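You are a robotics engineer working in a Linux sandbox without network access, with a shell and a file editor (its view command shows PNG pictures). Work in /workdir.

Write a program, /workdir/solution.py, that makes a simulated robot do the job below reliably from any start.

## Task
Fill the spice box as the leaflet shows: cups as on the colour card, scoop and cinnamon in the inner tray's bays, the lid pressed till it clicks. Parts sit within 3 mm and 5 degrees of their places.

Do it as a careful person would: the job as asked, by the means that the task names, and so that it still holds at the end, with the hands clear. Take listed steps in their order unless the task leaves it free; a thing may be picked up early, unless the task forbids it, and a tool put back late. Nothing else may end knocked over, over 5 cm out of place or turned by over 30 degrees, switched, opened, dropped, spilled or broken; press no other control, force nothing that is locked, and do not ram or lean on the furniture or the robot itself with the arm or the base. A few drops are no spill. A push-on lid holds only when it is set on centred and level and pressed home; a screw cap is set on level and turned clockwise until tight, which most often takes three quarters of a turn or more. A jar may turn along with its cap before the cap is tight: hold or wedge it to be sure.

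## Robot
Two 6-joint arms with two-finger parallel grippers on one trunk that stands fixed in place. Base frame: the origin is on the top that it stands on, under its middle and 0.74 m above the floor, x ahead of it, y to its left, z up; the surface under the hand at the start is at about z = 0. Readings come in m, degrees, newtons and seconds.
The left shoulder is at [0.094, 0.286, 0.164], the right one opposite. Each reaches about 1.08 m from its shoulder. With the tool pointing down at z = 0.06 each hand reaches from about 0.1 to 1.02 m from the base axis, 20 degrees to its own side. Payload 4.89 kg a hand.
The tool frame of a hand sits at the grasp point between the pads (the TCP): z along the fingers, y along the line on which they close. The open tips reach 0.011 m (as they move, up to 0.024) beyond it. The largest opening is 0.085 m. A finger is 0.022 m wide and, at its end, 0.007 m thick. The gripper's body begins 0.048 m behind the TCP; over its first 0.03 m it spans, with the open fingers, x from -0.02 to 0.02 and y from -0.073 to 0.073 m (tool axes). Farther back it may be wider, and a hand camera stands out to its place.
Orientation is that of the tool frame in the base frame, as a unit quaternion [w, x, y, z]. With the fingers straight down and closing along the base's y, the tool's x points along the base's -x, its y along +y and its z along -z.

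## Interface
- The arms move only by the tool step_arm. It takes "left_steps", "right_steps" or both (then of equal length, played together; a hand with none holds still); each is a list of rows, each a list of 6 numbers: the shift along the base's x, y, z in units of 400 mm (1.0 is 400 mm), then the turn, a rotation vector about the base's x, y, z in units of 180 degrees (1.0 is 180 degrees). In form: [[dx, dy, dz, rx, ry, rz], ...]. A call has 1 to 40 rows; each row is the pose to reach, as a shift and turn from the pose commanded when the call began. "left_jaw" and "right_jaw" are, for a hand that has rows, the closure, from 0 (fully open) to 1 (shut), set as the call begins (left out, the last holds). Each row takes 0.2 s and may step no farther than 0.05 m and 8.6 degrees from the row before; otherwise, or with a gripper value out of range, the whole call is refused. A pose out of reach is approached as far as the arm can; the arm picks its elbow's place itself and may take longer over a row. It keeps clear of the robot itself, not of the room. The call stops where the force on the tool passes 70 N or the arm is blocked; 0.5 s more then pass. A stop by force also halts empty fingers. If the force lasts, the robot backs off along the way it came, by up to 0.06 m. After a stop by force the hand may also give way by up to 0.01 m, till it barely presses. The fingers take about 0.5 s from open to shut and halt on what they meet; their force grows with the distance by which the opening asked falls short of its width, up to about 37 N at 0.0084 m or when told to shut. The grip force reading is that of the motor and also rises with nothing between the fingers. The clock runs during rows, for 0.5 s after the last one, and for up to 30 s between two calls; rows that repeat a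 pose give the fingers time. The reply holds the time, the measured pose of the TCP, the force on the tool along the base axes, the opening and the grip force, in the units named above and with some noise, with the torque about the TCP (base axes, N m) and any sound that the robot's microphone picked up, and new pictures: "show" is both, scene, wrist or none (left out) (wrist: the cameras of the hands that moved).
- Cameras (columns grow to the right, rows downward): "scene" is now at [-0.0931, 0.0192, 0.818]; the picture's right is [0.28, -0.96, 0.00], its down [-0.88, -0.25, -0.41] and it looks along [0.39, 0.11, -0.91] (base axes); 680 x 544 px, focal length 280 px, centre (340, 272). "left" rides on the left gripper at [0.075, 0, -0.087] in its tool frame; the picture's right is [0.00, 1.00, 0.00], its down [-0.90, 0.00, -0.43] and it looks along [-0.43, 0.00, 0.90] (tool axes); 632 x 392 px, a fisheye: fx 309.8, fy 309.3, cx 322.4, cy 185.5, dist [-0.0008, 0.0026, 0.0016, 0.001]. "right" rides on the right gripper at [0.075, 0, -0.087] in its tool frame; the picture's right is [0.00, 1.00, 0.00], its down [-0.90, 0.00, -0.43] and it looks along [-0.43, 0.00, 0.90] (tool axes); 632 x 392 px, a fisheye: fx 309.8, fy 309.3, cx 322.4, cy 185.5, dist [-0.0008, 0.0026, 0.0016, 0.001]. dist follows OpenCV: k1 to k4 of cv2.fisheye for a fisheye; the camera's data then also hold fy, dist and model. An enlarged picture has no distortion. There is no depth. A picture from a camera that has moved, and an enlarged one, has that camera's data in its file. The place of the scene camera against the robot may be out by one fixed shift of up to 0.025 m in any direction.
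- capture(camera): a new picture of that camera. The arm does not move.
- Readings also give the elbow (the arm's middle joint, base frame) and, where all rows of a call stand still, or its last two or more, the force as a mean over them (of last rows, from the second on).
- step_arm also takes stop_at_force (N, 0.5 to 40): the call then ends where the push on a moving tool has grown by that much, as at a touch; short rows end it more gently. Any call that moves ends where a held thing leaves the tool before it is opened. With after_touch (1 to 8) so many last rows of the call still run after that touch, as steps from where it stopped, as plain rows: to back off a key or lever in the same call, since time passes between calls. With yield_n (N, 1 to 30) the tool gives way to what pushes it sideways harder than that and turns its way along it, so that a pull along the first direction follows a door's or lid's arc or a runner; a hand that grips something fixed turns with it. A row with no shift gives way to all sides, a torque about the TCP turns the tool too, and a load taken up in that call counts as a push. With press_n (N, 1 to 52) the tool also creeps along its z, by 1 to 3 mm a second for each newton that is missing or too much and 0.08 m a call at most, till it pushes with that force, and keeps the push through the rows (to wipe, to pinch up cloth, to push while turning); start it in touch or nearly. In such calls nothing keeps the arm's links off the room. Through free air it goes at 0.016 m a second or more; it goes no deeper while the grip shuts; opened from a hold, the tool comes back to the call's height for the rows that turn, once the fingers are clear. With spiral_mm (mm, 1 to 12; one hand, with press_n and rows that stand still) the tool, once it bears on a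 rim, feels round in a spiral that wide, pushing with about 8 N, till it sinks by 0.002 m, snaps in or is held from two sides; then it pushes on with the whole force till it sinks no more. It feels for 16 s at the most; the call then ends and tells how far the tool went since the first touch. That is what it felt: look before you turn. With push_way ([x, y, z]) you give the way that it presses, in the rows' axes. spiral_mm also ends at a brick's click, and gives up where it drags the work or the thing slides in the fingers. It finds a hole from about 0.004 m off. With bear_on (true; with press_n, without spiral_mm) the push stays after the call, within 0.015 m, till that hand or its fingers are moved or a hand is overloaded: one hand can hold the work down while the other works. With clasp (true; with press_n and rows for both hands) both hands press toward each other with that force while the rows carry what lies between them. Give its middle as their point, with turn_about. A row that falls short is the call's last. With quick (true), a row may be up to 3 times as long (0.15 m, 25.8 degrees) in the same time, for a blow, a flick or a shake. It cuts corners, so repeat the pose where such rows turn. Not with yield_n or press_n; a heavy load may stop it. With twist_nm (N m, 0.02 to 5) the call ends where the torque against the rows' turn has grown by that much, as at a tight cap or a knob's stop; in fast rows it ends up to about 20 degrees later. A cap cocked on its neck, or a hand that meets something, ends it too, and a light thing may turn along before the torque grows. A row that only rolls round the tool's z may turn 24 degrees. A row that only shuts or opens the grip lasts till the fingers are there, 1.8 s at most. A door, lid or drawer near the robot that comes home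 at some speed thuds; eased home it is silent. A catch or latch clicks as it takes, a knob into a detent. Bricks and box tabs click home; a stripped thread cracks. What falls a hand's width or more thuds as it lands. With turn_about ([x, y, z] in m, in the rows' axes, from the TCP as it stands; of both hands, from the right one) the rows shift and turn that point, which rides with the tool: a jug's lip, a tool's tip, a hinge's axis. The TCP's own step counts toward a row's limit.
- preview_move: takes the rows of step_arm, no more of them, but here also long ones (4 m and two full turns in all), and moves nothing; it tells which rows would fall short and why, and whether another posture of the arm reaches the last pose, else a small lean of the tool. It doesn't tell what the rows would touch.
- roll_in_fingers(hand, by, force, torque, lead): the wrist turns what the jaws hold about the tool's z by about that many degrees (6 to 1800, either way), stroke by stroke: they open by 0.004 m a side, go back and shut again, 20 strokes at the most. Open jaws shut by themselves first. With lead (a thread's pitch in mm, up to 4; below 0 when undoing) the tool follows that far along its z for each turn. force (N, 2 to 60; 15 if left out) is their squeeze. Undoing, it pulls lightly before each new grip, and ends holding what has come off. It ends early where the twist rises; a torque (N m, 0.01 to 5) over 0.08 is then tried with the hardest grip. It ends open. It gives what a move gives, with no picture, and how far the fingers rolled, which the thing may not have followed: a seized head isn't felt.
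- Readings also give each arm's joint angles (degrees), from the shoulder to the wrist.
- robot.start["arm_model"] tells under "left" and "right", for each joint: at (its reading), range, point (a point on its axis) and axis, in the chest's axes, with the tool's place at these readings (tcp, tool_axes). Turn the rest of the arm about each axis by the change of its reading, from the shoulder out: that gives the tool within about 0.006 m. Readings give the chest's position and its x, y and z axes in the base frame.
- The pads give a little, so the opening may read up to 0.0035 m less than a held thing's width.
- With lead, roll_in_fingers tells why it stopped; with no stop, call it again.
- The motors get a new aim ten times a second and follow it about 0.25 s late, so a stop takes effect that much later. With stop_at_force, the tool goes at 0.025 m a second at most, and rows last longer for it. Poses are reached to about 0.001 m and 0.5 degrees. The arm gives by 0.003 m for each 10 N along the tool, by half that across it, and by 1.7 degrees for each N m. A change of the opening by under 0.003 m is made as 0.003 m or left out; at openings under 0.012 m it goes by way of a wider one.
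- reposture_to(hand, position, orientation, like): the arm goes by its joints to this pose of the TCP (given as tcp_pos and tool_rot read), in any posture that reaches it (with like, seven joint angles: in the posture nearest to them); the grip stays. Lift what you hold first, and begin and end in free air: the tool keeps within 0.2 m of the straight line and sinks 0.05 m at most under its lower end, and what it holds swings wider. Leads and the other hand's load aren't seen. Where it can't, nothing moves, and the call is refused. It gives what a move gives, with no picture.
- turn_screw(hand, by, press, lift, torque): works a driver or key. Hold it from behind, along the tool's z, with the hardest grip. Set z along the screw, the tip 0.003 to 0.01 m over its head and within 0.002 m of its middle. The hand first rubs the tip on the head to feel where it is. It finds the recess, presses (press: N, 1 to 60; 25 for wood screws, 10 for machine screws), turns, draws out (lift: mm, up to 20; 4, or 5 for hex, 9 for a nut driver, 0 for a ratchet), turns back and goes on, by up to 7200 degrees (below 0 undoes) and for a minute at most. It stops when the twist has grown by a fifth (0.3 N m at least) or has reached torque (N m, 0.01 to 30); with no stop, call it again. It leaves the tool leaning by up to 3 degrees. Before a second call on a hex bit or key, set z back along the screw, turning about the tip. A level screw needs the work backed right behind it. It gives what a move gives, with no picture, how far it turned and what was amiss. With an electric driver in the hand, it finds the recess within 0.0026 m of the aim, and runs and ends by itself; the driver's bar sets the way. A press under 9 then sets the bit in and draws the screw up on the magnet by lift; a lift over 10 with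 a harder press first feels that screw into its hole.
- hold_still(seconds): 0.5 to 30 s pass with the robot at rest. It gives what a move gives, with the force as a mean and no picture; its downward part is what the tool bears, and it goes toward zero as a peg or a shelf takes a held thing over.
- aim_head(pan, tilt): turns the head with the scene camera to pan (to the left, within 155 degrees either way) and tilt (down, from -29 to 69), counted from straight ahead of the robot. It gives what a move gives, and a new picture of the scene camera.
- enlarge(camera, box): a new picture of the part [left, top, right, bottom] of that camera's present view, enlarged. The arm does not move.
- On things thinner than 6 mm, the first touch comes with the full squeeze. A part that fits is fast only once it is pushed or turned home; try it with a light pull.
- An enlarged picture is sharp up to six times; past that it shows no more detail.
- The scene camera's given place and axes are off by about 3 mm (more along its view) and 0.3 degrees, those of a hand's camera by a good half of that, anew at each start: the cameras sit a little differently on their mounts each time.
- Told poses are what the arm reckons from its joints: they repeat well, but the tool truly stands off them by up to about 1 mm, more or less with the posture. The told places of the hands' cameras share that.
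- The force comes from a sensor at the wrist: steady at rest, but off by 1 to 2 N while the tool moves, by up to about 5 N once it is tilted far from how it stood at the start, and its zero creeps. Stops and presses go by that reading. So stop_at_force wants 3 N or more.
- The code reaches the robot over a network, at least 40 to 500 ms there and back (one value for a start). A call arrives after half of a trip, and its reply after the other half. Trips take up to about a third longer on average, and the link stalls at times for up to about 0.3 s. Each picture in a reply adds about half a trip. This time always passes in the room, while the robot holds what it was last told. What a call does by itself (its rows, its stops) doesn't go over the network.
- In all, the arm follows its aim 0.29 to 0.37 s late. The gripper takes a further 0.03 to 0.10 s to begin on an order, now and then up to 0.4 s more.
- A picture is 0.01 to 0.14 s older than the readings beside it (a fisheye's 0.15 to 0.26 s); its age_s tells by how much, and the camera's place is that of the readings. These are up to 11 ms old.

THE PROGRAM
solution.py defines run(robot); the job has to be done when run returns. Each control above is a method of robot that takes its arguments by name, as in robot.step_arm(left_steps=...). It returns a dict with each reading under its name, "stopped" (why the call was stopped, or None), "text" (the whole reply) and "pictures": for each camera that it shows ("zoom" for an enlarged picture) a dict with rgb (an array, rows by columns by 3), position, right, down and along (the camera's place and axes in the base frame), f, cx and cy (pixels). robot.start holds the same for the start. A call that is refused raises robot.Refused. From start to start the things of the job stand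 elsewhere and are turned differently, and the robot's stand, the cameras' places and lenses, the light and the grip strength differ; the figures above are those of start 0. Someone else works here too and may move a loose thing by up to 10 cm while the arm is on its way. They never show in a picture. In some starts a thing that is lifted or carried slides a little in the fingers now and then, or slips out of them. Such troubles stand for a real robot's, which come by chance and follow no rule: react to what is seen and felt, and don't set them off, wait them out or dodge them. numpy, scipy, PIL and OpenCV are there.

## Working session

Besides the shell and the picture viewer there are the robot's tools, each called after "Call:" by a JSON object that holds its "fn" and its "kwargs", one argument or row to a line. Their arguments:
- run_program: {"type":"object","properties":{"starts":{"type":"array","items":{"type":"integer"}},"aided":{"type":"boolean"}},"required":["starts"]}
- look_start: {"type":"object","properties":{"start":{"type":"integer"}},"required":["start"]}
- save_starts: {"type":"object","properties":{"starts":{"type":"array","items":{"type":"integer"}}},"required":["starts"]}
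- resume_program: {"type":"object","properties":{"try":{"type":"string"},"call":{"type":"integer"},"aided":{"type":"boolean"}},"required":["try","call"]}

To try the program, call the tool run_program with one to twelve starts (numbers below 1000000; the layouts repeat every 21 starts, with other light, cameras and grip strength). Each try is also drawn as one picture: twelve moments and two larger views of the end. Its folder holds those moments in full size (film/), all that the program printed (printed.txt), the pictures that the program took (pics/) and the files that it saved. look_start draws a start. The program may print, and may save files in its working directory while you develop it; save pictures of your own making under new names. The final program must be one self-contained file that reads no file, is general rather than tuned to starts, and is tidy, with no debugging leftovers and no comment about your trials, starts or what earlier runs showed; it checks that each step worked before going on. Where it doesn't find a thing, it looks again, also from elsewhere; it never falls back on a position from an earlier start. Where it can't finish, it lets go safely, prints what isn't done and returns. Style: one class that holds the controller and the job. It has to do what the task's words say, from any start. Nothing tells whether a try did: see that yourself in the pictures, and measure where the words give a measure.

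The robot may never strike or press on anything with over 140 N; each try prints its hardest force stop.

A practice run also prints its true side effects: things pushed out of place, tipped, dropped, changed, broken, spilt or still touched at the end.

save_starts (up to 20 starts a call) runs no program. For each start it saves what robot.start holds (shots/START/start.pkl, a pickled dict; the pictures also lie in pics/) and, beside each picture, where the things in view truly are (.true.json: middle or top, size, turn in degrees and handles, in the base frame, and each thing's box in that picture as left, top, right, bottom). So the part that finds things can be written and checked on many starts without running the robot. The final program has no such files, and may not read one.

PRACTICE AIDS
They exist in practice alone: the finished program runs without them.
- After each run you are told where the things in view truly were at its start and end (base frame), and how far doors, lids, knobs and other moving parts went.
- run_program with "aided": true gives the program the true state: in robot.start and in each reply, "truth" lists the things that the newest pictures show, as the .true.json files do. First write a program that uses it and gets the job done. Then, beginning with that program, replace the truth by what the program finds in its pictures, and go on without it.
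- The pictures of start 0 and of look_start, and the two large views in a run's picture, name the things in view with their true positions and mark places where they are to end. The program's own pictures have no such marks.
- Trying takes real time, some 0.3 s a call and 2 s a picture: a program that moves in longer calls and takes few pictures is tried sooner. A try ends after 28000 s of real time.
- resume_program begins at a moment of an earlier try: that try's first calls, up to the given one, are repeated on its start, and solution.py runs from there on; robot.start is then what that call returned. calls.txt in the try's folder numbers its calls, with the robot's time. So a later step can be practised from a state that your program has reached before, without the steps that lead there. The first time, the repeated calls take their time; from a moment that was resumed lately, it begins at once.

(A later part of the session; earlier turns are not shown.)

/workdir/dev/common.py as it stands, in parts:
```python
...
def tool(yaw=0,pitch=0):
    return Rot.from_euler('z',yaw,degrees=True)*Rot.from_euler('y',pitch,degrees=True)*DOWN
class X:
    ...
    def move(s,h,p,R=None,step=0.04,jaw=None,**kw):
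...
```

Call:
{"fn": "run_program", "kwargs": {
  "starts": [12],
  "aided": true
}}

```text
start 12: the program ran to its end; ended at 447 s after 243 calls; force stops 0; side effects: none; picture: runs/011_start12/film.png
truly, at the start (base frame, m): spice box middle [0.292, 0.077, 0.037], turned -88.0 degrees; salt cup middle [0.484, 0.256, 0.019], turned 39.0 degrees; turmeric cup middle [0.377, 0.347, 0.019], turned 79.0 degrees; chilli cup middle [0.391, 0.229, 0.019], turned -100.0 degrees; cardamom cup middle [0.478, 0.486, 0.019], turned 0.0 degrees; mustard seed cup middle [0.236, 0.551, 0.019], turned 13.0 degrees; coriander cup middle [0.287, 0.412, 0.019], turned 110.0 degrees; cumin cup middle [0.077, 0.14, 0.019], turned 8.0 degrees; inner tray middle [0.161, -0.127, 0.014], turned -2.0 degrees; spice scoop middle [0.306, -0.224, 0.007], turned -137.0 degrees; cinnamon bundle middle [0.21, -0.279, 0.009], turned -41.0 degrees; spice box lid middle [0.473, -0.04, 0.02], turned -90.0 degrees; colour card middle [0.682, -0.085, 0.124], turned -90.0 degrees; spice box leaflet middle [0.662, 0.311, 0.133], turned -88.0 degrees
truly, at the end (base frame, m): spice box middle [0.29, 0.073, 0.037], turned -87.0 degrees; salt cup middle [0.291, 0.075, 0.023], turned 39.0 degrees; turmeric cup middle [0.23, 0.077, 0.023], turned 81.0 degrees; chilli cup middle [0.256, 0.024, 0.023], turned -160.0 degrees; cardamom cup middle [0.322, 0.021, 0.023], turned -60.0 degrees; mustard seed cup middle [0.349, 0.071, 0.023], turned 12.0 degrees; coriander cup middle [0.323, 0.122, 0.023], turned 169.0 degrees; cumin cup middle [0.264, 0.128, 0.023], turned -52.0 degrees; inner tray middle [0.29, 0.073, 0.056], turned -90.0 degrees; spice scoop middle [0.248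, 0.073, 0.052], turned -90.0 degrees; cinnamon bundle middle [0.21, -0.279, 0.009], turned -41.0 degrees; spice box lid middle [0.29, 0.073, 0.083], turned -90.0 degrees; colour card middle [0.682, -0.085, 0.124], turned -90.0 degrees; spice box leaflet middle [0.662, 0.311, 0.133], turned -88.0 degrees
0.0548
mustard left spread [0.259, 0.57, 0.056, 0.0, 0.0] -> [0.35, 0.073, 0.06, 0.0, 0.0] t 335.8
   down -0.0011 0.0384
   DONE mustard [-0.5 -2.   0. ] 12
tray right  [0.161, -0.127, 0.035, 0.0, 0.0] -> [0.29, 0.073, 0.077, -88.0, 0.0] t 366.8
   down 0.0 0.0208
   DONE tray [0. 0. 0.] 0
   preview right [ 2.16e-01 -2.84e-01  3.00e-02 -4.10e+01  2.40e+01] right hand would fall short: row 11 (row 11: the arm would meet the robot's body; short by 0.042 m and 0.0 degrees; no clear posture reaches the last pose from here; it d
   preview right [ 2.16e-01 -2.84e-01  3.00e-02 -4.10e+01  2.40e+01] right hand would fall short: row 11 (row 11: the arm would meet the robot's body; short by 0.042 m and 0.0 degrees; no clear posture reaches the last pose from here; it d
   preview right [ 2.02e-01 -2.72e-01  3.00e-02  1.39e+02  3.30e+01] right hand would fall short: row 9, 10, 11, 12, 13 (row 9: joint 6 at its end (1 is at the shoulder); short by 0.013 m and 133.0 degrees; no clear posture reaches the las
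   preview right [ 2.02e-01 -2.72e-01  3.00e-02  1.39e+02  3.30e+01] right hand would fall short: row 9, 10, 11, 12, 13 (row 9: joint 6 at its end (1 is at the shoulder); short by 0.013 m and 133.0 degrees; no clear posture reaches the las
   preview right [ 2.16e-01 -2.84e-01  3.00e-02 -4.10e+01  2.40e+01] right hand would fall short: row 11 (row 11: the arm would meet the robot's body; short by 0.042 m and 0.0 degrees; no clear posture reaches the last pose from here; it d
   preview right [ 2.16e-01 -2.84e-01  3.00e-02 -4.10e+01  2.40e+01] right hand would fall short: row 11 (row 11: the arm would meet the robot's body; short by 0.042 m and 0.0 degrees; no clear posture reaches the last pose from here; it d
   preview right [ 2.02e-01 -2.72e-01  3.00e-02  1.39e+02  3.30e+01] right hand would fall short: row 9, 10, 11, 12, 13 (row 9: joint 6 at its end (1 is at the shoulder); short by 0.013 m and 133.0 degrees; no clear posture reaches the las
   preview right [ 2.02e-01 -2.72e-01  3.00e-02  1.39e+02  3.30e+01] right hand would fall short: row 9, 10, 11, 12, 13 (row 9: joint 6 at its end (1 is at the shoulder); short by 0.013 m and 133.0 degrees; no clear posture reaches the las
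NOPLAN cinnamon
scoop right  [0.3, -0.229, 0.028, 43.0, 0.0] -> [0.248, 0.065, 0.073, 90.0, 0.0] t 393.0
   down -0.0002 0.012
   DONE scoop [0. 0. 0.] 0
lid right  [0.473, -0.04, 0.045, 0.0, 0.0] -> [0.29, 0.073, 0.108, 0.0, 0.0] t 422.2
   down 0.0005 0.0281
   DONE lid [0. 0. 0.] -90
```

```bash
cd /workdir/runs/011_start12; cut -c1-260 printed.txt | head -42
```

```text
salt left spread [0.484, 0.256, 0.056, -0.0, 0.0] -> [0.292, 0.077, 0.06, 0.0, 0.0] t 8.0
   down -0.0004 0.0343
salt left spread [0.292, 0.082, 0.06, -0.0, 0.0] -> [0.292, 0.077, 0.06, 0.0, 0.0] t 34.2
   down -0.0009 0.0379
   DONE salt [0. 2. 0.] 38
cardamom left spread [0.478, 0.486, 0.056, 0.0, 0.0] -> [0.322, 0.025, 0.06, -60.0, 0.0] t 55.7
   down -0.0009 0.0376
   DONE cardamom [1.3 1.5 0. ] -59
chilli left spread [0.391, 0.229, 0.056, -0.0, 0.0] -> [0.262, 0.025, 0.06, 60.0, 0.0] t 83.0
   down -0.0009 0.0379
chilli left spread [0.267, 0.023, 0.06, 0.0, 0.0] -> [0.262, 0.025, 0.06, 60.0, 0.0] t 107.6
   down -0.0008 0.0379
chilli left spread [0.266, 0.023, 0.06, 0.0, 0.0] -> [0.261, 0.023, 0.06, 60.0, 0.0] t 132.0
   down -0.0008 0.0384
chilli left spread [0.266, 0.021, 0.06, 0.0, 0.0] -> [0.261, 0.022, 0.06, 60.0, 0.0] t 156.6
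   down -0.0009 0.0379
chilli left spread [0.256, 0.025, 0.06, -0.0, 0.0] -> [0.26, 0.021, 0.06, 60.0, 0.0] t 181.2
   down -0.0008 0.0384
turmeric left spread [0.377, 0.347, 0.056, 0.0, 0.0] -> [0.23, 0.073, 0.06, -0.0, 0.0] t 205.7
   down -0.0006 0.0379
   DONE turmeric [0.5 4.  0. ] 80
cumin left spread [0.077, 0.14, 0.056, -0.0, 0.0] -> [0.26, 0.125, 0.06, -60.0, 0.0] t 231.2
   down -0.0004 0.0379
   DONE cumin [3.8 3.5 0. ] -52
   preview right [0.287 0.412 0.056 0.    0.   ] right hand would fall short: row 10, 11, 12, 13 (row 10: the arm would meet the other arm; short by 0.084 m and 0.0 degrees; no clear posture reaches the last pose from h
   preview right [  0.287   0.412   0.056 -15.      0.   ] right hand would fall short: row 9, 10, 11, 12, 13 (row 9: the arm would meet the other arm; short by 0.004 m and 0.0 degrees; no clear posture reaches the last pose from
   preview right [ 0.287  0.412  0.056 15.     0.   ] right hand would fall short: row 10, 11, 12, 13 (row 10: the arm would meet the other arm; short by 0.067 m and 1.0 degrees; no clear posture reaches the last pose from h
   preview right [  0.287   0.412   0.056 -30.      0.   ] right hand would fall short: row 9, 10, 11, 12, 13 (row 9: the arm would meet the other arm; short by 0.013 m and 0.0 degrees; no clear posture reaches the last pose from
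coriander left  [0.287, 0.412, 0.034, -0.0, 3.0] -> [0.31, 0.41, 0.034, 0.0, 3.0] t 262.4
   down -0.0 0.0552
coriander left spread [0.31, 0.41, 0.056, 0.0, 0.0] -> [0.32, 0.125, 0.06, 60.0, 0.0] t 286.7
   down -0.0005 0.0379
   DONE coriander [ 3.3 -2.5  0. ] -11
mustard left  [0.237, 0.551, 0.034, 0.0, 6.0] -> [0.261, 0.57, 0.034, 0.0, 6.0] t 310.3
   down -0.0007 0.0548
mustard left spread [0.259, 0.57, 0.056, 0.0, 0.0] -> [0.35, 0.073, 0.06, 0.0, 0.0] t 335.8
   down -0.0011 0.0384
   DONE mustard [-0.5 -2.   0. ] 12
tray right  [0.161, -0.127, 0.035, 0.0, 0.0] -> [0.29, 0.073, 0.077, -88.0, 0.0] t 366.8
   down 0.0 0.0208
   DONE tray [0. 0. 0.] 0
   preview right [ 2.16e-01 -2.84e-01  3.00e-02 -4.10e+01  2.40e+01] right hand would fall short: row 11 (row 11: the arm would meet the robot's body; short by 0.042 m and 0.0 degrees; no clear posture reaches the last pose from here; it d
```

```bash
cd /workdir; cat dev/common.py > solution.py; cat >> solution.py <<'E'
def run(robot):
    x=X(robot); h='left'
    def T(n): return np.array([t for t in x.last['truth'] if t['name']==n][0]['centre'])
    x.move('right',[0.4,-0.35,0.35])
    x.move(h,[0.27,0.25,0.2],tool(0),jaw=0.8,show='both')
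    for yaw,name in((0,'back'),(90,'side')):
      x.move(h,[*x.p[h][:2],0.15],tool(yaw))
      for d in (3,6,9,12,16,20,26,33,40) if yaw==0 else (5,12,20,30,40):
        b=T('spice box'); z=0.074+0.0243-d/1000
        ext=0.0085+0.007+d*0.0005 if yaw==0 else 0.014
        x.move(h,[b[0],b[1]+0.093+ext+0.004,x.p[h][2]],hold=0); x.move(h,[b[0],b[1]+0.093+ext+0.004,z],hold=0)
        r=x.move(h,[b[0],b[1]+0.093+(ext-0.009 if yaw==0 else 0.008),z],step=0.003,hold=1)
        print(name,d,'extent %.1f'%(1000*(r[h+'_tcp_pos'][1]-T('spice box')[1]-0.092-(r[h+'_gripper_width']/2 if yaw==0 else 0))),'moved',(T('spice box')-b).round(3),r[h+'_force'],r[h+'_gripper_width'])
    x.move(h,[*x.p[h][:2],0.15]); x.move(h,[0.4,0.35,0.15],tool(0))
    def rel(r,n):
        t=[t for t in r['truth'] if t['name']==n][0]
        return (np.round(1000*(np.array(t['centre'])-r[h+'_tcp_pos']),1).tolist(),t['tilt'],t['foot_top_z'][0],r[h+'_force'],r[h+'_gripper_width'])
    n='salt cup'
    for z,j in((0.0555,0.56),(0.0575,0.56),(0.0555,0.6),(0.0575,0.6),(0.053,0.6),(0.051,0.62)):
        c=T(n); x.move(h,[c[0],c[1],0.08],jaw=0.8,hold=0)
        r=x.move(h,[c[0],c[1],z],step=0.01); print(z,j,'in',rel(r,n))
        r=x.move(h,x.p[h],jaw=j,hold=3); print('   open',rel(r,n))
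        r=x.move(h,x.p[h]+[0,0,0.01]); print('   lift',rel(r,n))
        r=x.move(h,x.p[h]-[0,0,0.011],step=0.005); print('   down',rel(r,n))
        for k in (0.64,0.7,0.8):
            r=x.move(h,x.p[h],jaw=k,hold=1); print('   rel',k,rel(r,n))
        x.move(h,[*x.p[h][:2],0.08],hold=0)
E
```

```text
(no output)
```

Call:
{"fn": "run_program", "kwargs": {
  "starts": [0],
  "aided": true
}}

```text
start 0: the program ran to its end; ended at 146 s after 102 calls; force stops 1, the hardest at 70 N; side effects: none; picture: runs/012_start0/film.png
truly, at the start (base frame, m): spice box middle [0.273, 0.119, 0.037], turned -95.0 degrees; salt cup middle [0.455, 0.379, 0.019], turned 13.0 degrees; turmeric cup middle [0.439, 0.511, 0.019], turned 155.0 degrees; chilli cup middle [0.466, 0.179, 0.019], turned -10.0 degrees; cardamom cup middle [0.294, 0.419, 0.019], turned -36.0 degrees; mustard seed cup middle [0.466, 0.278, 0.019], turned 59.0 degrees; coriander cup middle [0.251, 0.31, 0.019], turned -68.0 degrees; cumin cup middle [0.111, 0.28, 0.019], turned 176.0 degrees; inner tray middle [0.175, -0.142, 0.014], turned 11.0 degrees; spice scoop middle [0.479, -0.249, 0.007], turned 157.0 degrees; cinnamon bundle middle [0.424, -0.153, 0.009], turned -165.0 degrees; spice box lid middle [0.473, 0.01, 0.02], turned -90.0 degrees; colour card middle [0.682, -0.035, 0.124], turned -90.0 degrees; spice box leaflet middle [0.662, 0.347, 0.133], turned -89.0 degrees
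truly, at the end (base frame, m): spice box middle [0.273, 0.065, 0.037], turned -98.0 degrees; salt cup middle [0.455, 0.37, 0.019], turned 11.0 degrees; turmeric cup middle [0.439, 0.511, 0.019], turned 155.0 degrees; chilli cup middle [0.466, 0.179, 0.019], turned -10.0 degrees; cardamom cup middle [0.294, 0.419, 0.019], turned -36.0 degrees; mustard seed cup middle [0.466, 0.278, 0.019], turned 59.0 degrees; coriander cup middle [0.251, 0.31, 0.019], turned -68.0 degrees; cumin cup middle [0.111, 0.28, 0.019], turned 176.0 degrees; inner tray middle [0.175, -0.142, 0.014], turned 11.0 degrees; spice scoop middle [0.479, -0.249, 0.007], turned 157.0 degrees; cinnamon bundle middle [0.424, -0.153, 0.009], turned -165.0 degrees; spice box lid middle [0.473, 0.01, 0.02], turned -90.0 degrees; spice box leaflet middle [0.662, 0.347, 0.133], turned -89.0 degrees
0.0, [-0.1, 0.2, 3.6], 0.0167)
0.0575 0.56 in ([0.2, 0.7, -38.4], 0, 0.0, [0.0, -0.1, -0.3], 0.0167)
   open ([0.3, -0.3, -37.2], 0, 0.001, [0.1, 0.1, -1.2], 0.0384)
   lift ([0.5, -0.5, -37.6], 0, 0.011, [-0.4, 0.1, -1.2], 0.0384)
   down ([0.5, -0.6, -37.6], 0, 0.0, [0.5, 0.0, 0.2], 0.0384)
   rel 0.64 ([0.6, -0.6, -37.6], 0, 0.0, [0.0, -0.2, -0.2], 0.0304)
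   rel 0.7 ([0.5, -0.6, -37.5], 0, 0.0, [0.0, -0.1, 0.0], 0.0243)
   rel 0.8 ([0.5, -0.6, -37.5], 0, 0.0, [0.1, -0.3, 0.0], 0.0175)
0.0555 0.6 in ([0.1, 0.3, -37.0], 0, 0.0, [0.2, -0.1, 0.1], 0.0175)
   open ([0.1, 0.3, -36.9], 0, 0.0, [0.2, -0.2, -0.6], 0.0346)
   lift ([0.1, 0.5, -37.0], 0, 0.009, [-0.1, 0.1, -1.2], 0.0346)
   down ([0.2, -0.6, -36.6], 0, 0.0, [-0.7, -0.1, 3.4], 0.0346)
   rel 0.64 ([0.1, 0.4, -36.9], 0, 0.0, [-0.4, -0.2, 3.5], 0.0293)
   rel 0.7 ([0.1, -0.7, -36.1], 0, 0.0, [0.1, 0.2, 0.4], 0.0239)
   rel 0.8 ([0.2, -0.6, -36.0], 0, 0.0, [0.2, 0.0, 0.0], 0.016)
0.0575 0.6 in ([-0.1, 0.5, -38.9], 0, 0.0, [0.0, 0.3, -0.1], 0.016)
   open ([0.0, 0.5, -37.7], 1, 0.0, [-0.4, 0.3, -0.7], 0.0334)
   lift ([0.3, 0.6, -38.3], 1, 0.009, [0.3, -0.3, -1.5], 0.0334)
   down ([0.2, 0.6, -38.1], 0, 0.0, [0.2, -0.3, 0.6], 0.0334)
   rel 0.64 ([0.3, -0.4, -37.8], 0, 0.0, [-0.1, 0.0, -0.5], 0.0312)
   rel 0.7 ([0.3, -0.3, -37.8], 0, 0.0, [0.2, -0.4, -0.5], 0.0243)
   rel 0.8 ([0.3, -0.3, -37.7], 0, 0.0, [-0.3, -0.1, -0.7], 0.0171)
0.053 0.6 in ([0.0, 0.4, -33.8], 0, 0.0, [-0.4, -0.3, -0.3], 0.0171)
   open ([0.1, -0.2, -34.8], 0, 0.0, [-1.0, -0.2, 2.8], 0.0304)
   lift ([0.2, 0.0, -43.8], 0, 0.0, [0.2, -0.2, -0.4], 0.0334)
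   down ([0.2, -0.5, -41.2], 0, 0.0, [-6.0, -1.0, 21.1], 0.035)
STOP stopped in row 1 (left hand): the force on the tool passed its limit at 70 N (the readings are from after the stop); the commanded pose is now the measured one
   rel 0.64 ([-0.5, 0.6, -36.8], 0, 0.0, [-0.4, 0.4, 1.0], 0.0296)
   rel 0.7 ([-0.4, 0.6, -37.0], 0, 0.0, [-0.6, -0.3, 0.1], 0.0255)
   rel 0.8 ([-0.4, 0.6, -36.9], 0, 0.0, [-0.5, 0.0, -0.2], 0.0167)
0.051 0.62 in ([0.1, -0.3, -31.9], 0, 0.0, [-0.2, -0.1, 0.1], 0.0167)
   open ([0.1, -0.3, -31.5], 0, 0.0, [0.0, -0.4, -0.7], 0.0327)
   lift ([0.5, 0.0, -31.1], 0, 0.01, [0.0, -0.1, -1.2], 0.0327)
   down ([0.1, -0.3, -31.7], 0, 0.0, [0.3, -0.1, 0.3], 0.0327)
   rel 0.64 ([0.2, -0.3, -30.7], 0, 0.0, [0.0, -0.5, -0.2], 0.0312)
   rel 0.7 ([0.1, -0.3, -31.0], 0, 0.0, [-0.1, -0.3, 0.6], 0.0239)
   rel 0.8 ([0.1, -0.3, -31.0], 0, 0.0, [0.0, -0.5, -0.1], 0.0171)
```

```bash
cd /workdir/runs/; cd $(ls -d *_start0 | tail -1); head -30 printed.txt
```

```text
back 3 extent 6.4 moved [ 0.    -0.006  0.   ] [-0.1, 2.0, 2.4] 0.0167
back 6 extent 7.6 moved [ 0.    -0.005  0.   ] [-0.1, 1.3, 0.4] 0.0167
back 9 extent 12.1 moved [ 0.    -0.008  0.   ] [-0.1, 1.5, 1.4] 0.0167
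back 12 extent 12.8 moved [ 0.    -0.008  0.   ] [0.4, 0.9, 1.0] 0.0167
back 16 extent 14.0 moved [ 0.    -0.007  0.   ] [-0.1, 0.5, 0.2] 0.0167
back 20 extent 14.0 moved [ 0.    -0.005  0.   ] [0.0, 1.2, 0.7] 0.0167
back 26 extent 13.4 moved [ 0.    -0.001  0.   ] [-0.6, 1.2, 0.5] 0.0167
back 33 extent 16.0 moved [0. 0. 0.] [0.2, -0.1, -0.2] 0.0167
back 40 extent 19.2 moved [0. 0. 0.] [-0.1, 0.1, -0.1] 0.0167
side 5 extent 11.2 moved [ 0.    -0.002  0.   ] [-0.2, 0.7, 0.4] 0.0167
side 12 extent 11.4 moved [ 0.    -0.003  0.   ] [-0.5, -0.4, 0.0] 0.0167
side 20 extent 11.7 moved [ 0.    -0.003  0.   ] [0.1, 0.1, -0.2] 0.0167
side 30 extent 11.7 moved [ 0.    -0.003  0.   ] [-0.7, 0.6, 0.0] 0.0167
side 40 extent 11.0 moved [ 0.    -0.002  0.   ] [-0.2, 0.8, 0.2] 0.0167
0.0555 0.56 in ([0.4, -0.1, -36.3], 0, 0.0, [-0.2, 0.0, 0.1], 0.0167)
   open ([0.3, -0.1, -36.6], 0, 0.0, [-0.1, 0.3, 0.7], 0.0388)
   lift ([0.2, 0.1, -36.8], 0, 0.01, [-0.1, -0.1, -0.4], 0.0384)
   down ([0.1, 0.2, -36.1], 0, 0.0, [0.1, -0.3, 1.0], 0.0384)
   rel 0.64 ([0.1, -2.4, -36.8], 1, 0.0, [-0.1, 0.0, 3.2], 0.0308)
   rel 0.7 ([-0.1, -3.3, -35.9], 2, 0.0, [-0.5, -0.5, 3.7], 0.0247)
   rel 0.8 ([-0.2, -6.5, -37.3], 0, 0.0, [-0.1, 0.2, 3.6], 0.0167)
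0.0575 0.56 in ([0.2, 0.7, -38.4], 0, 0.0, [0.0, -0.1, -0.3], 0.0167)
   open ([0.3, -0.3, -37.2], 0, 0.001, [0.1, 0.1, -1.2], 0.0384)
   lift ([0.5, -0.5, -37.6], 0, 0.011, [-0.4, 0.1, -1.2], 0.0384)
   down ([0.5, -0.6, -37.6], 0, 0.0, [0.5, 0.0, 0.2], 0.0384)
   rel 0.64 ([0.6, -0.6, -37.6], 0, 0.0, [0.0, -0.2, -0.2], 0.0304)
   rel 0.7 ([0.5, -0.6, -37.5], 0, 0.0, [0.0, -0.1, 0.0], 0.0243)
   rel 0.8 ([0.5, -0.6, -37.5], 0, 0.0, [0.1, -0.3, 0.0], 0.0175)
0.0555 0.6 in ([0.1, 0.3, -37.0], 0, 0.0, [0.2, -0.1, 0.1], 0.0175)
   open ([0.1, 0.3, -36.9], 0, 0.0, [0.2, -0.2, -0.6], 0.0346)
```

```bash
cd /workdir && ls && ls runs dev && cat dev/common.py dev/vis.py dev/truth.py
```

```text
dev
pics
runs
shots
solution.py
start0
dev:
aided1.py
common.py
mont.py
truth.py
vis.py

runs:
002_start1
003_start0
004_start0
005_start0
006_start0
007_start0
007_start1
007_start12
008_start0
009_start0
010_start0
011_start12
012_start0
import numpy as np, cv2, pickle, time
from scipy.spatial.transform import Rotation as Rot
def q2R(q): return Rot.from_quat([q[1],q[2],q[3],q[0]])
DOWN=Rot.from_quat([0,1,0,0])
def tool(yaw=0,pitch=0):
    return Rot.from_euler('z',yaw,degrees=True)*Rot.from_euler('y',pitch,degrees=True)*DOWN
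class X:
    def __init__(s,robot):
        s.r=robot; s.last=robot.start
        s.p={h:np.array(s.last[h+'_tcp_pos']) for h in('left','right')}
        s.R={h:q2R(s.last[h+'_tool_rot']) for h in('left','right')}
        s.n=0
    def move(s,h,p,R=None,step=0.04,jaw=None,**kw):
        p=np.array(p,float); R=s.R[h] if R is None else R
        d=p-s.p[h]; rv=(R*s.R[h].inv()).as_rotvec()
        n=int(max(1,np.ceil(np.linalg.norm(d)/step),np.ceil(np.degrees(np.linalg.norm(rv))/8)))
        rows=[list(d*(i+1)/n/0.4)+list(rv*(i+1)/n/np.pi) for i in range(n)]
        rows+= [rows[-1]]*kw.pop('hold',1)
        a={h+'_steps':rows}
        if jaw is not None:a[h+'_jaw']=jaw
        r=s.r.step_arm(**a,**kw); s.last=r
        s.p[h]=p; s.R[h]=R
        if r['stopped']:
            print('STOP',r['stopped']); s.p[h]=np.array(r[h+'_tcp_pos']); s.R[h]=q2R(r[h+'_tool_rot'])
        return r
    def save(s,name,r):
        for c,p in r['pictures'].items():
            cv2.imwrite(f'{name}_{c}.png',p['rgb'][:,:,::-1])
        pickle.dump(r,open(name+'.pkl','wb'))
def proj(p,P):
    d=np.array(P,float)-p['position']; c=np.stack([d@p['right'],d@p['down'],d@p['along']],-1)
    if p.get('model')=='fisheye':
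        r=np.hypot(c[...,0],c[...,1]); th=np.arctan2(r,c[...,2]); k=p['dist']
        td=th*(1+k[0]*th**2+k[1]*th**4+k[2]*th**6+k[3]*th**8); s=td/np.maximum(r,1e-9)
        return np.stack([p['cx']+p['f']*c[...,0]*s,p['cy']+p['fy']*c[...,1]*s],-1)
    return np.stack([p['cx']+p['f']*c[...,0]/c[...,2],p['cy']+p['f']*c[...,1]/c[...,2]],-1)
def brief(r,h,names=()):
    s=f"t={r['time']} p={r[h+'_tcp_pos']} F={r[h+'_force']} T={r[h+'_wrist_torque']} w={r[h+'_gripper_width']} gf={r[h+'_gripper_force']} stop={r['stopped']}"
    for t in r.get('truth',[]):
        if t['name'] in names: s+=f"\n      {t['name']} {t['centre']} yaw {t['yaw']} tilt {t['tilt']} z {t['foot_top_z']}"
    for l in r['text'].split('\n'):
        if 'sound' in l or 'heard' in l: s+='\n   '+l
    return s
import numpy as np,cv2,pickle,sys
sys.path.insert(0,'/workdir/dev')
from common import proj
def load(f):
    r=pickle.load(open(f,'rb')); return list(r['pictures'].values())[0],r
def ortho(p,c,z,half,res):
    n=int(round(2*half/res)); g=(np.arange(n)+0.5)*res-half
    X=c[0]-g[:,None]+0*g[None,:]; Y=c[1]-g[None,:]+0*g[:,None]
    u=proj(p,np.stack([X,Y,np.full_like(X,z)],-1)).astype(np.float32)-0.5
    return cv2.remap(p['rgb'][:,:,::-1].copy(),u[...,0],u[...,1],cv2.INTER_CUBIC)
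def grid(im,res,step=0.01):
    im=im.copy(); n=im.shape[0]; k=step/res
    for i in range(-30,31):
        v=int(round(n/2+i*k))
        if 0<=v<n:
            cv2.line(im,(v,0),(v,8),(0,255,255));cv2.line(im,(0,v),(8,v),(0,255,255))
            cv2.line(im,(v,n//2-3),(v,n//2+3),(0,255,255));cv2.line(im,(n//2-3,v),(n//2+3,v),(0,255,255))
    return im
import json
def things(s):
    th={}
    for c in ['scene','left','right']:
        for t in json.load(open(f'/workdir/shots/{s%21}/pics/000_{c}.true.json'))['things']: th[t['name']]=t
    return th
```

```bash
cd /workdir && cat dev/aided1.py
```

```text
import numpy as np, cv2, pickle
from scipy.spatial.transform import Rotation
DOWN = Rotation.from_quat([0, 1, 0, 0])
NAMES={'salt':'salt cup','cardamom':'cardamom cup','chilli':'chilli cup','turmeric':'turmeric cup','cumin':'cumin cup','coriander':'coriander cup','mustard':'mustard seed cup','tray':'inner tray','cinnamon':'cinnamon bundle','scoop':'spice scoop','lid':'spice box lid','box':'spice box'}
CUPS={'salt':None,'cardamom':-60,'chilli':-120,'turmeric':180,'cumin':120,'coriander':60,'mustard':0}
def U(a): return np.array([np.cos(np.radians(a)),np.sin(np.radians(a))])
def wrap(a,p=360): return (a+p/2)%p-p/2
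def tip(w): return np.interp(w,[0,.021,.035,.047,.059,.085],[.024,.0243,.0232,.0215,.0193,.011])
class Job:
    def __init__(s,robot):
        s.robot=robot; s.reply=robot.start; s.pose={}; s.aim={}; s.base={}
        for h in('left','right'):
            s.pose[h]=np.array([*s.reply[h+'_tcp_pos'],0,0.]); s.aim[h]=s.pose[h][:3].copy()
            s.base[h]=np.array(robot.start['arm_model'][h]['point'][0][:2])
        s.known={}; s.note(s.reply); s.n=0
    def note(s,r):
        for t in r.get('truth',[]): s.known[t['name']]=t
    def T(s,n):
        t=s.known[NAMES[n]]; return np.array([*t['centre'][:2],t['foot_top_z'][0],t['yaw']])
    def rot(s,p): return Rotation.from_euler('ZY',p[3:5],degrees=True)*DOWN
    def wrist(s,p): return p[:3]-0.242*s.rot(p).as_matrix()[:,2]
    def back(s,p,d): return np.r_[p[:3]-d*s.rot(p).as_matrix()[:,2],p[3:]]
    def azim(s,h,p):
        v=s.wrist(p)[:2]-s.base[h]; d=np.hypot(*v)
        return d,np.degrees(np.arctan2(v[1],v[0])+(1 if h=='left' else -1)*np.arcsin(min(1,.134/d)))
    def fit(s,h,p):
        d,a=s.azim(h,p); p=p.copy(); p[3]=a+wrap(p[3]-a)
        return p if .236<d<.88 and abs(p[3]-a)<160 else None
    def rows(s,h,poses):
        R0=s.rot(s.pose[h]).inv()
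        return [[*((p[:3]-s.aim[h])/.4),*((s.rot(p)*R0).as_rotvec()/np.pi)] for p in poses]
    def route(s,h,a,b,pace):
        t=np.linspace(0,1,81)[:,None]; P=a+(b-a)*t
        for p in P[1:-1]:
            v=s.wrist(p)[:2]-s.base[h]; d=np.hypot(*v)
            if d<.236: p[:2]+=v*(.236/d-1)
        D=np.diff(P,axis=0); c=np.r_[0,np.cumsum(np.maximum(np.linalg.norm(D[:,:3],axis=1)/pace,np.hypot(D[:,3],D[:,4])/8))]
        n=int(np.ceil(c[-1]))+1
        k=np.clip(np.arange(1,n+1)-.5,0,None)/max(n-1,1)*c[-1]; k[-1]=c[-1]
        return [np.array([np.interp(v,c,P[:,j]) for j in range(5)]) for v in k] if c[-1]>0 else [b]
    def play(s,h,poses,jaw=None,**o):
        while poses:
            part,poses=poses[:20],poses[20:]
            a={h+'_steps':s.rows(h,part)}
            if jaw is not None: a[h+'_jaw']=jaw
            r=s.reply=s.robot.step_arm(**a,**(o if not poses else {k:v for k,v in o.items() if k!='show'})); s.note(r)
            m=np.array(r[h+'_tcp_pos'])
            if r['stopped']:
                if 'as much as was asked' not in r['stopped']: print('   STOP',r['stopped'],r.get('heard'))
                p=min([s.pose[h]]+part,key=lambda p:np.linalg.norm(p[:3]-m)); s.pose[h]=np.r_[m,p[3:]]; s.aim[h]=m; return False
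            if 'heard' in r: print('   heard',r['heard'])
            s.pose[h]=part[-1].copy(); s.aim[h]=part[-1][:3]+.3*(m-part[-1][:3])
        return True
    def move(s,h,b,pace=.03,hold=1,**o): return s.play(h,s.route(h,s.pose[h],b,pace)+[b]*hold,**o)
    def up(s,p,z): return s.back(p,max(0,z-p[2])/np.cos(np.radians(p[4])))
    def travel(s,h,b,z=.15,**o):
        a=s.pose[h]; P=[]
        for u,v in((a,s.up(a,z)),(s.up(a,z),s.up(b,z)),(s.up(b,z),b)):
            if np.abs(u-v).max()>1e-6: P+=s.route(h,u,v,.035)
        return s.play(h,P+[b],**o)
    def ok(s,h,*ps):
        way=[s.up(s.pose[h],.15)]+s.route(h,s.up(s.pose[h],.15),s.up(ps[0],.15),.1)
        way=way[::max(1,len(way)//8)]+[s.up(ps[0],.15)]+list(ps)
        t=s.robot.preview_move(**{h+'_steps':s.rows(h,way)})['text']
        if 'every row' not in t: print('   preview',h,np.round(ps[0],3),t[:170])
        return 'every row' in t
    def grasp(s,n,at,yaw,lean,spread):
        k='cup' if n in CUPS else n
        if spread: return np.array([at[0],at[1],at[2]+.0555,yaw,0])
        off,cz,bite,w={'cup':(0,.026,.012,.054),'tray':(0,.02,.009,.02),'lid':(0,.032,.011,.028),'scoop':(.008,.009,.005,.014),'cinnamon':(0,.008,.005,.02)}[k]
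        cz+=.011*np.sin(np.radians(abs(lean)))*(k in('scoop','cinnamon'))
        return s.back(np.r_[at[:2]+off*U(at[3]),at[2]+cz,yaw,lean],tip(w)-bite)
    def park(s,h):
        s.travel(h,np.array([.3,.75,.3,45,0]) if h=='left' else np.array([.42,-.4,.3,0,0]))
    def rel(s,h,n,tag):
        t=s.known[NAMES[n]]; r=s.reply
        v=s.rot(s.pose[h]).inv().apply(np.array(t['centre'])-r[h+'_tcp_pos'])*1000
        v=np.r_[v,wrap(t['yaw']-s.pose[h][3]),t['tilt']]
        if tag=='grip': s.v0=v
        d=v-s.v0; d[3]=wrap(d[3])
        if np.abs(d[:3]).max()>1.8 or np.abs(d[3:]).max()>2.5:
            print('   CHANGE',n,tag,'t',r['time'],d.round(1).tolist(),'tcp',r[h+'_tcp_pos'],'w',r[h+'_gripper_width'],t['centre'],t['tilt'])
            if np.abs(d[:3]).max()>25: return False
            s.v0=v
        return True
    def carry(s,n,goal,spread):
        at=s.T(n); C=[]
        for h in(('left','right') if n in CUPS else('right',)):
            for yaw in(np.arange(-180,180,15) if n not in('scoop','cinnamon') else[at[3],at[3]+180]):
                for lean in([0] if spread else range(0,46,3)):
                    a=s.fit(h,s.grasp(n,at,yaw,lean,spread))
                    if a is None: continue
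                    if n in('scoop','cinnamon','tray'): Y=[yaw+goal[3]-at[3]]+([yaw+goal[3]-at[3]+180] if n!='scoop' else[])
                    elif spread and CUPS[n] is not None: Y=[CUPS[n],CUPS[n]+180]
                    else: Y=[yaw]
                    for y in Y:
                        b=s.fit(h,s.grasp(n,goal,y,lean,spread))
                        if b is not None: C.append((lean*3+.1*abs(wrap(a[3]))+.1*abs(wrap(b[3]))+(h=='right')*40*(n in CUPS),h,a,b))
                    break
        C.sort(key=lambda c:c[0])
        for _,h,a,b in C[:4]:
            o='left' if h=='right' else 'right'
            if s.last!=h: s.park(o); s.last=h
            if s.ok(h,a): break
        else: return None
        print(n,h,'spread' if spread else '',a.round(3).tolist(),'->',b.round(3).tolist(),'t',s.reply['time'])
        k='cup' if n in CUPS else n
        op=.8 if spread else {'cup':.1,'tray':.55,'lid':.45,'scoop':.62,'cinnamon':.58}[k]
        s.travel(h,s.back(a,.09),jaw=op,show='wrist')
        s.move(h,s.back(a,.03),hold=0)
        s.move(h,a,pace=.005,stop_at_force=5,show='wrist')
        if np.abs(s.T(n)[:2]-at[:2]).max()>.003: print('   MOVED',s.T(n)-at); s.move(h,s.back(a,.09)); return False
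        if s.reply['stopped']: print('   touched',s.pose[h][2]-a[2])
        s.play(h,[a]*4,jaw=.56 if spread else 1.0,show='wrist'); s.rel(h,n,'grip')
        s.move(h,a+[0,0,.02,0,0],pace=.01)
        if not s.rel(h,n,'lift'): return s.lost(h,op)
        top=s.up(a+[0,0,.02,0,0],.15)
        for tag,p in(('top',top),('mid',None),('over',b*[1,1,0,1,1]+[0,0,.15,0,0])):
            if p is None:
                e=b*[1,1,0,1,1]+[0,0,.15,0,0]; R=s.route(h,top,e,.03); s.play(h,R[:max(1,len(R)//2)])
            else: s.move(h,p)
            if not s.rel(h,n,tag): return s.lost(h,op)
        s.move(h,b+[0,0,.045,0,0],hold=0); s.rel(h,n,'low')
        s.move(h,b+[0,0,-.004,0,0],pace=.005,stop_at_force=4); print('   down',round(s.pose[h][2]-b[2],4),s.reply[h+'_gripper_width']); s.rel(h,n,'down')
        s.play(h,[s.pose[h]+[0,0,.001*spread,0,0]]*3,jaw=.78 if spread else max(0,1-(s.reply[h+'_gripper_width']+.012)/.086))
        s.move(h,s.up(s.pose[h],.15),show='wrist')
        return True
    def lost(s,h,op):
        print('   LOST'); s.play(h,[s.pose[h]]*3,jaw=op,show='both'); s.move(h,s.up(s.pose[h],.15)); return False
    def goal(s,n):
        b=s.T('box')
        if n in CUPS: return np.r_[b[:2]+(0 if CUPS[n] is None else .0595*U(CUPS[n])),.004,0]
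        if n=='tray': return np.r_[b[:2],.042,90]
        if n=='lid': return np.r_[b[:2],.063,0]
        return np.r_[b[:2]+[.042 if n=='cinnamon' else -.042,0],.045,-90]
    def spot(s,n):
        best=None
        for x in np.arange(.1,.46,.01):
            for y in np.arange(-.35,.6,.01):
                p=np.array([x,y]); c=min(np.hypot(*(p-s.T(m)[:2]))-(.1 if m in('box','lid','tray') else .035) for m in NAMES if m!=n)
                if c<.06 or min(np.hypot(*(p-b)) for b in s.base.values())<.25 or np.hypot(*(p-s.base['right']))>.85 and s.both: continue
                d=np.hypot(*(p-s.T(n)[:2]))
                if best is None or d<best[0]: best=(d,p)
        return np.r_[best[1],0,s.T(n)[3]]
    def run(s):
        s.last=None
        s.park('right'); s.park('left'); s.note(s.robot.capture(camera='scene'))
        for n in list(CUPS)+['tray','cinnamon','scoop','lid']:
            for k in range(5):
                g=s.goal(n); e=s.T(n)-g
                if np.abs(e[:3]).max()<.004: print('   DONE',n,(e[:3]*1000).round(1),round(wrap(e[3],180))); break
                if s.known[NAMES[n]]['tilt']>20: print('TIPPED',n); break
                s.both=np.hypot(*(g[:2]-s.base['left']))<.24
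                if s.carry(n,g,n in CUPS) is None and s.carry(n,s.spot(n),False) is None: print('NOPLAN',n); break
def run(robot): Job(robot).run()
```

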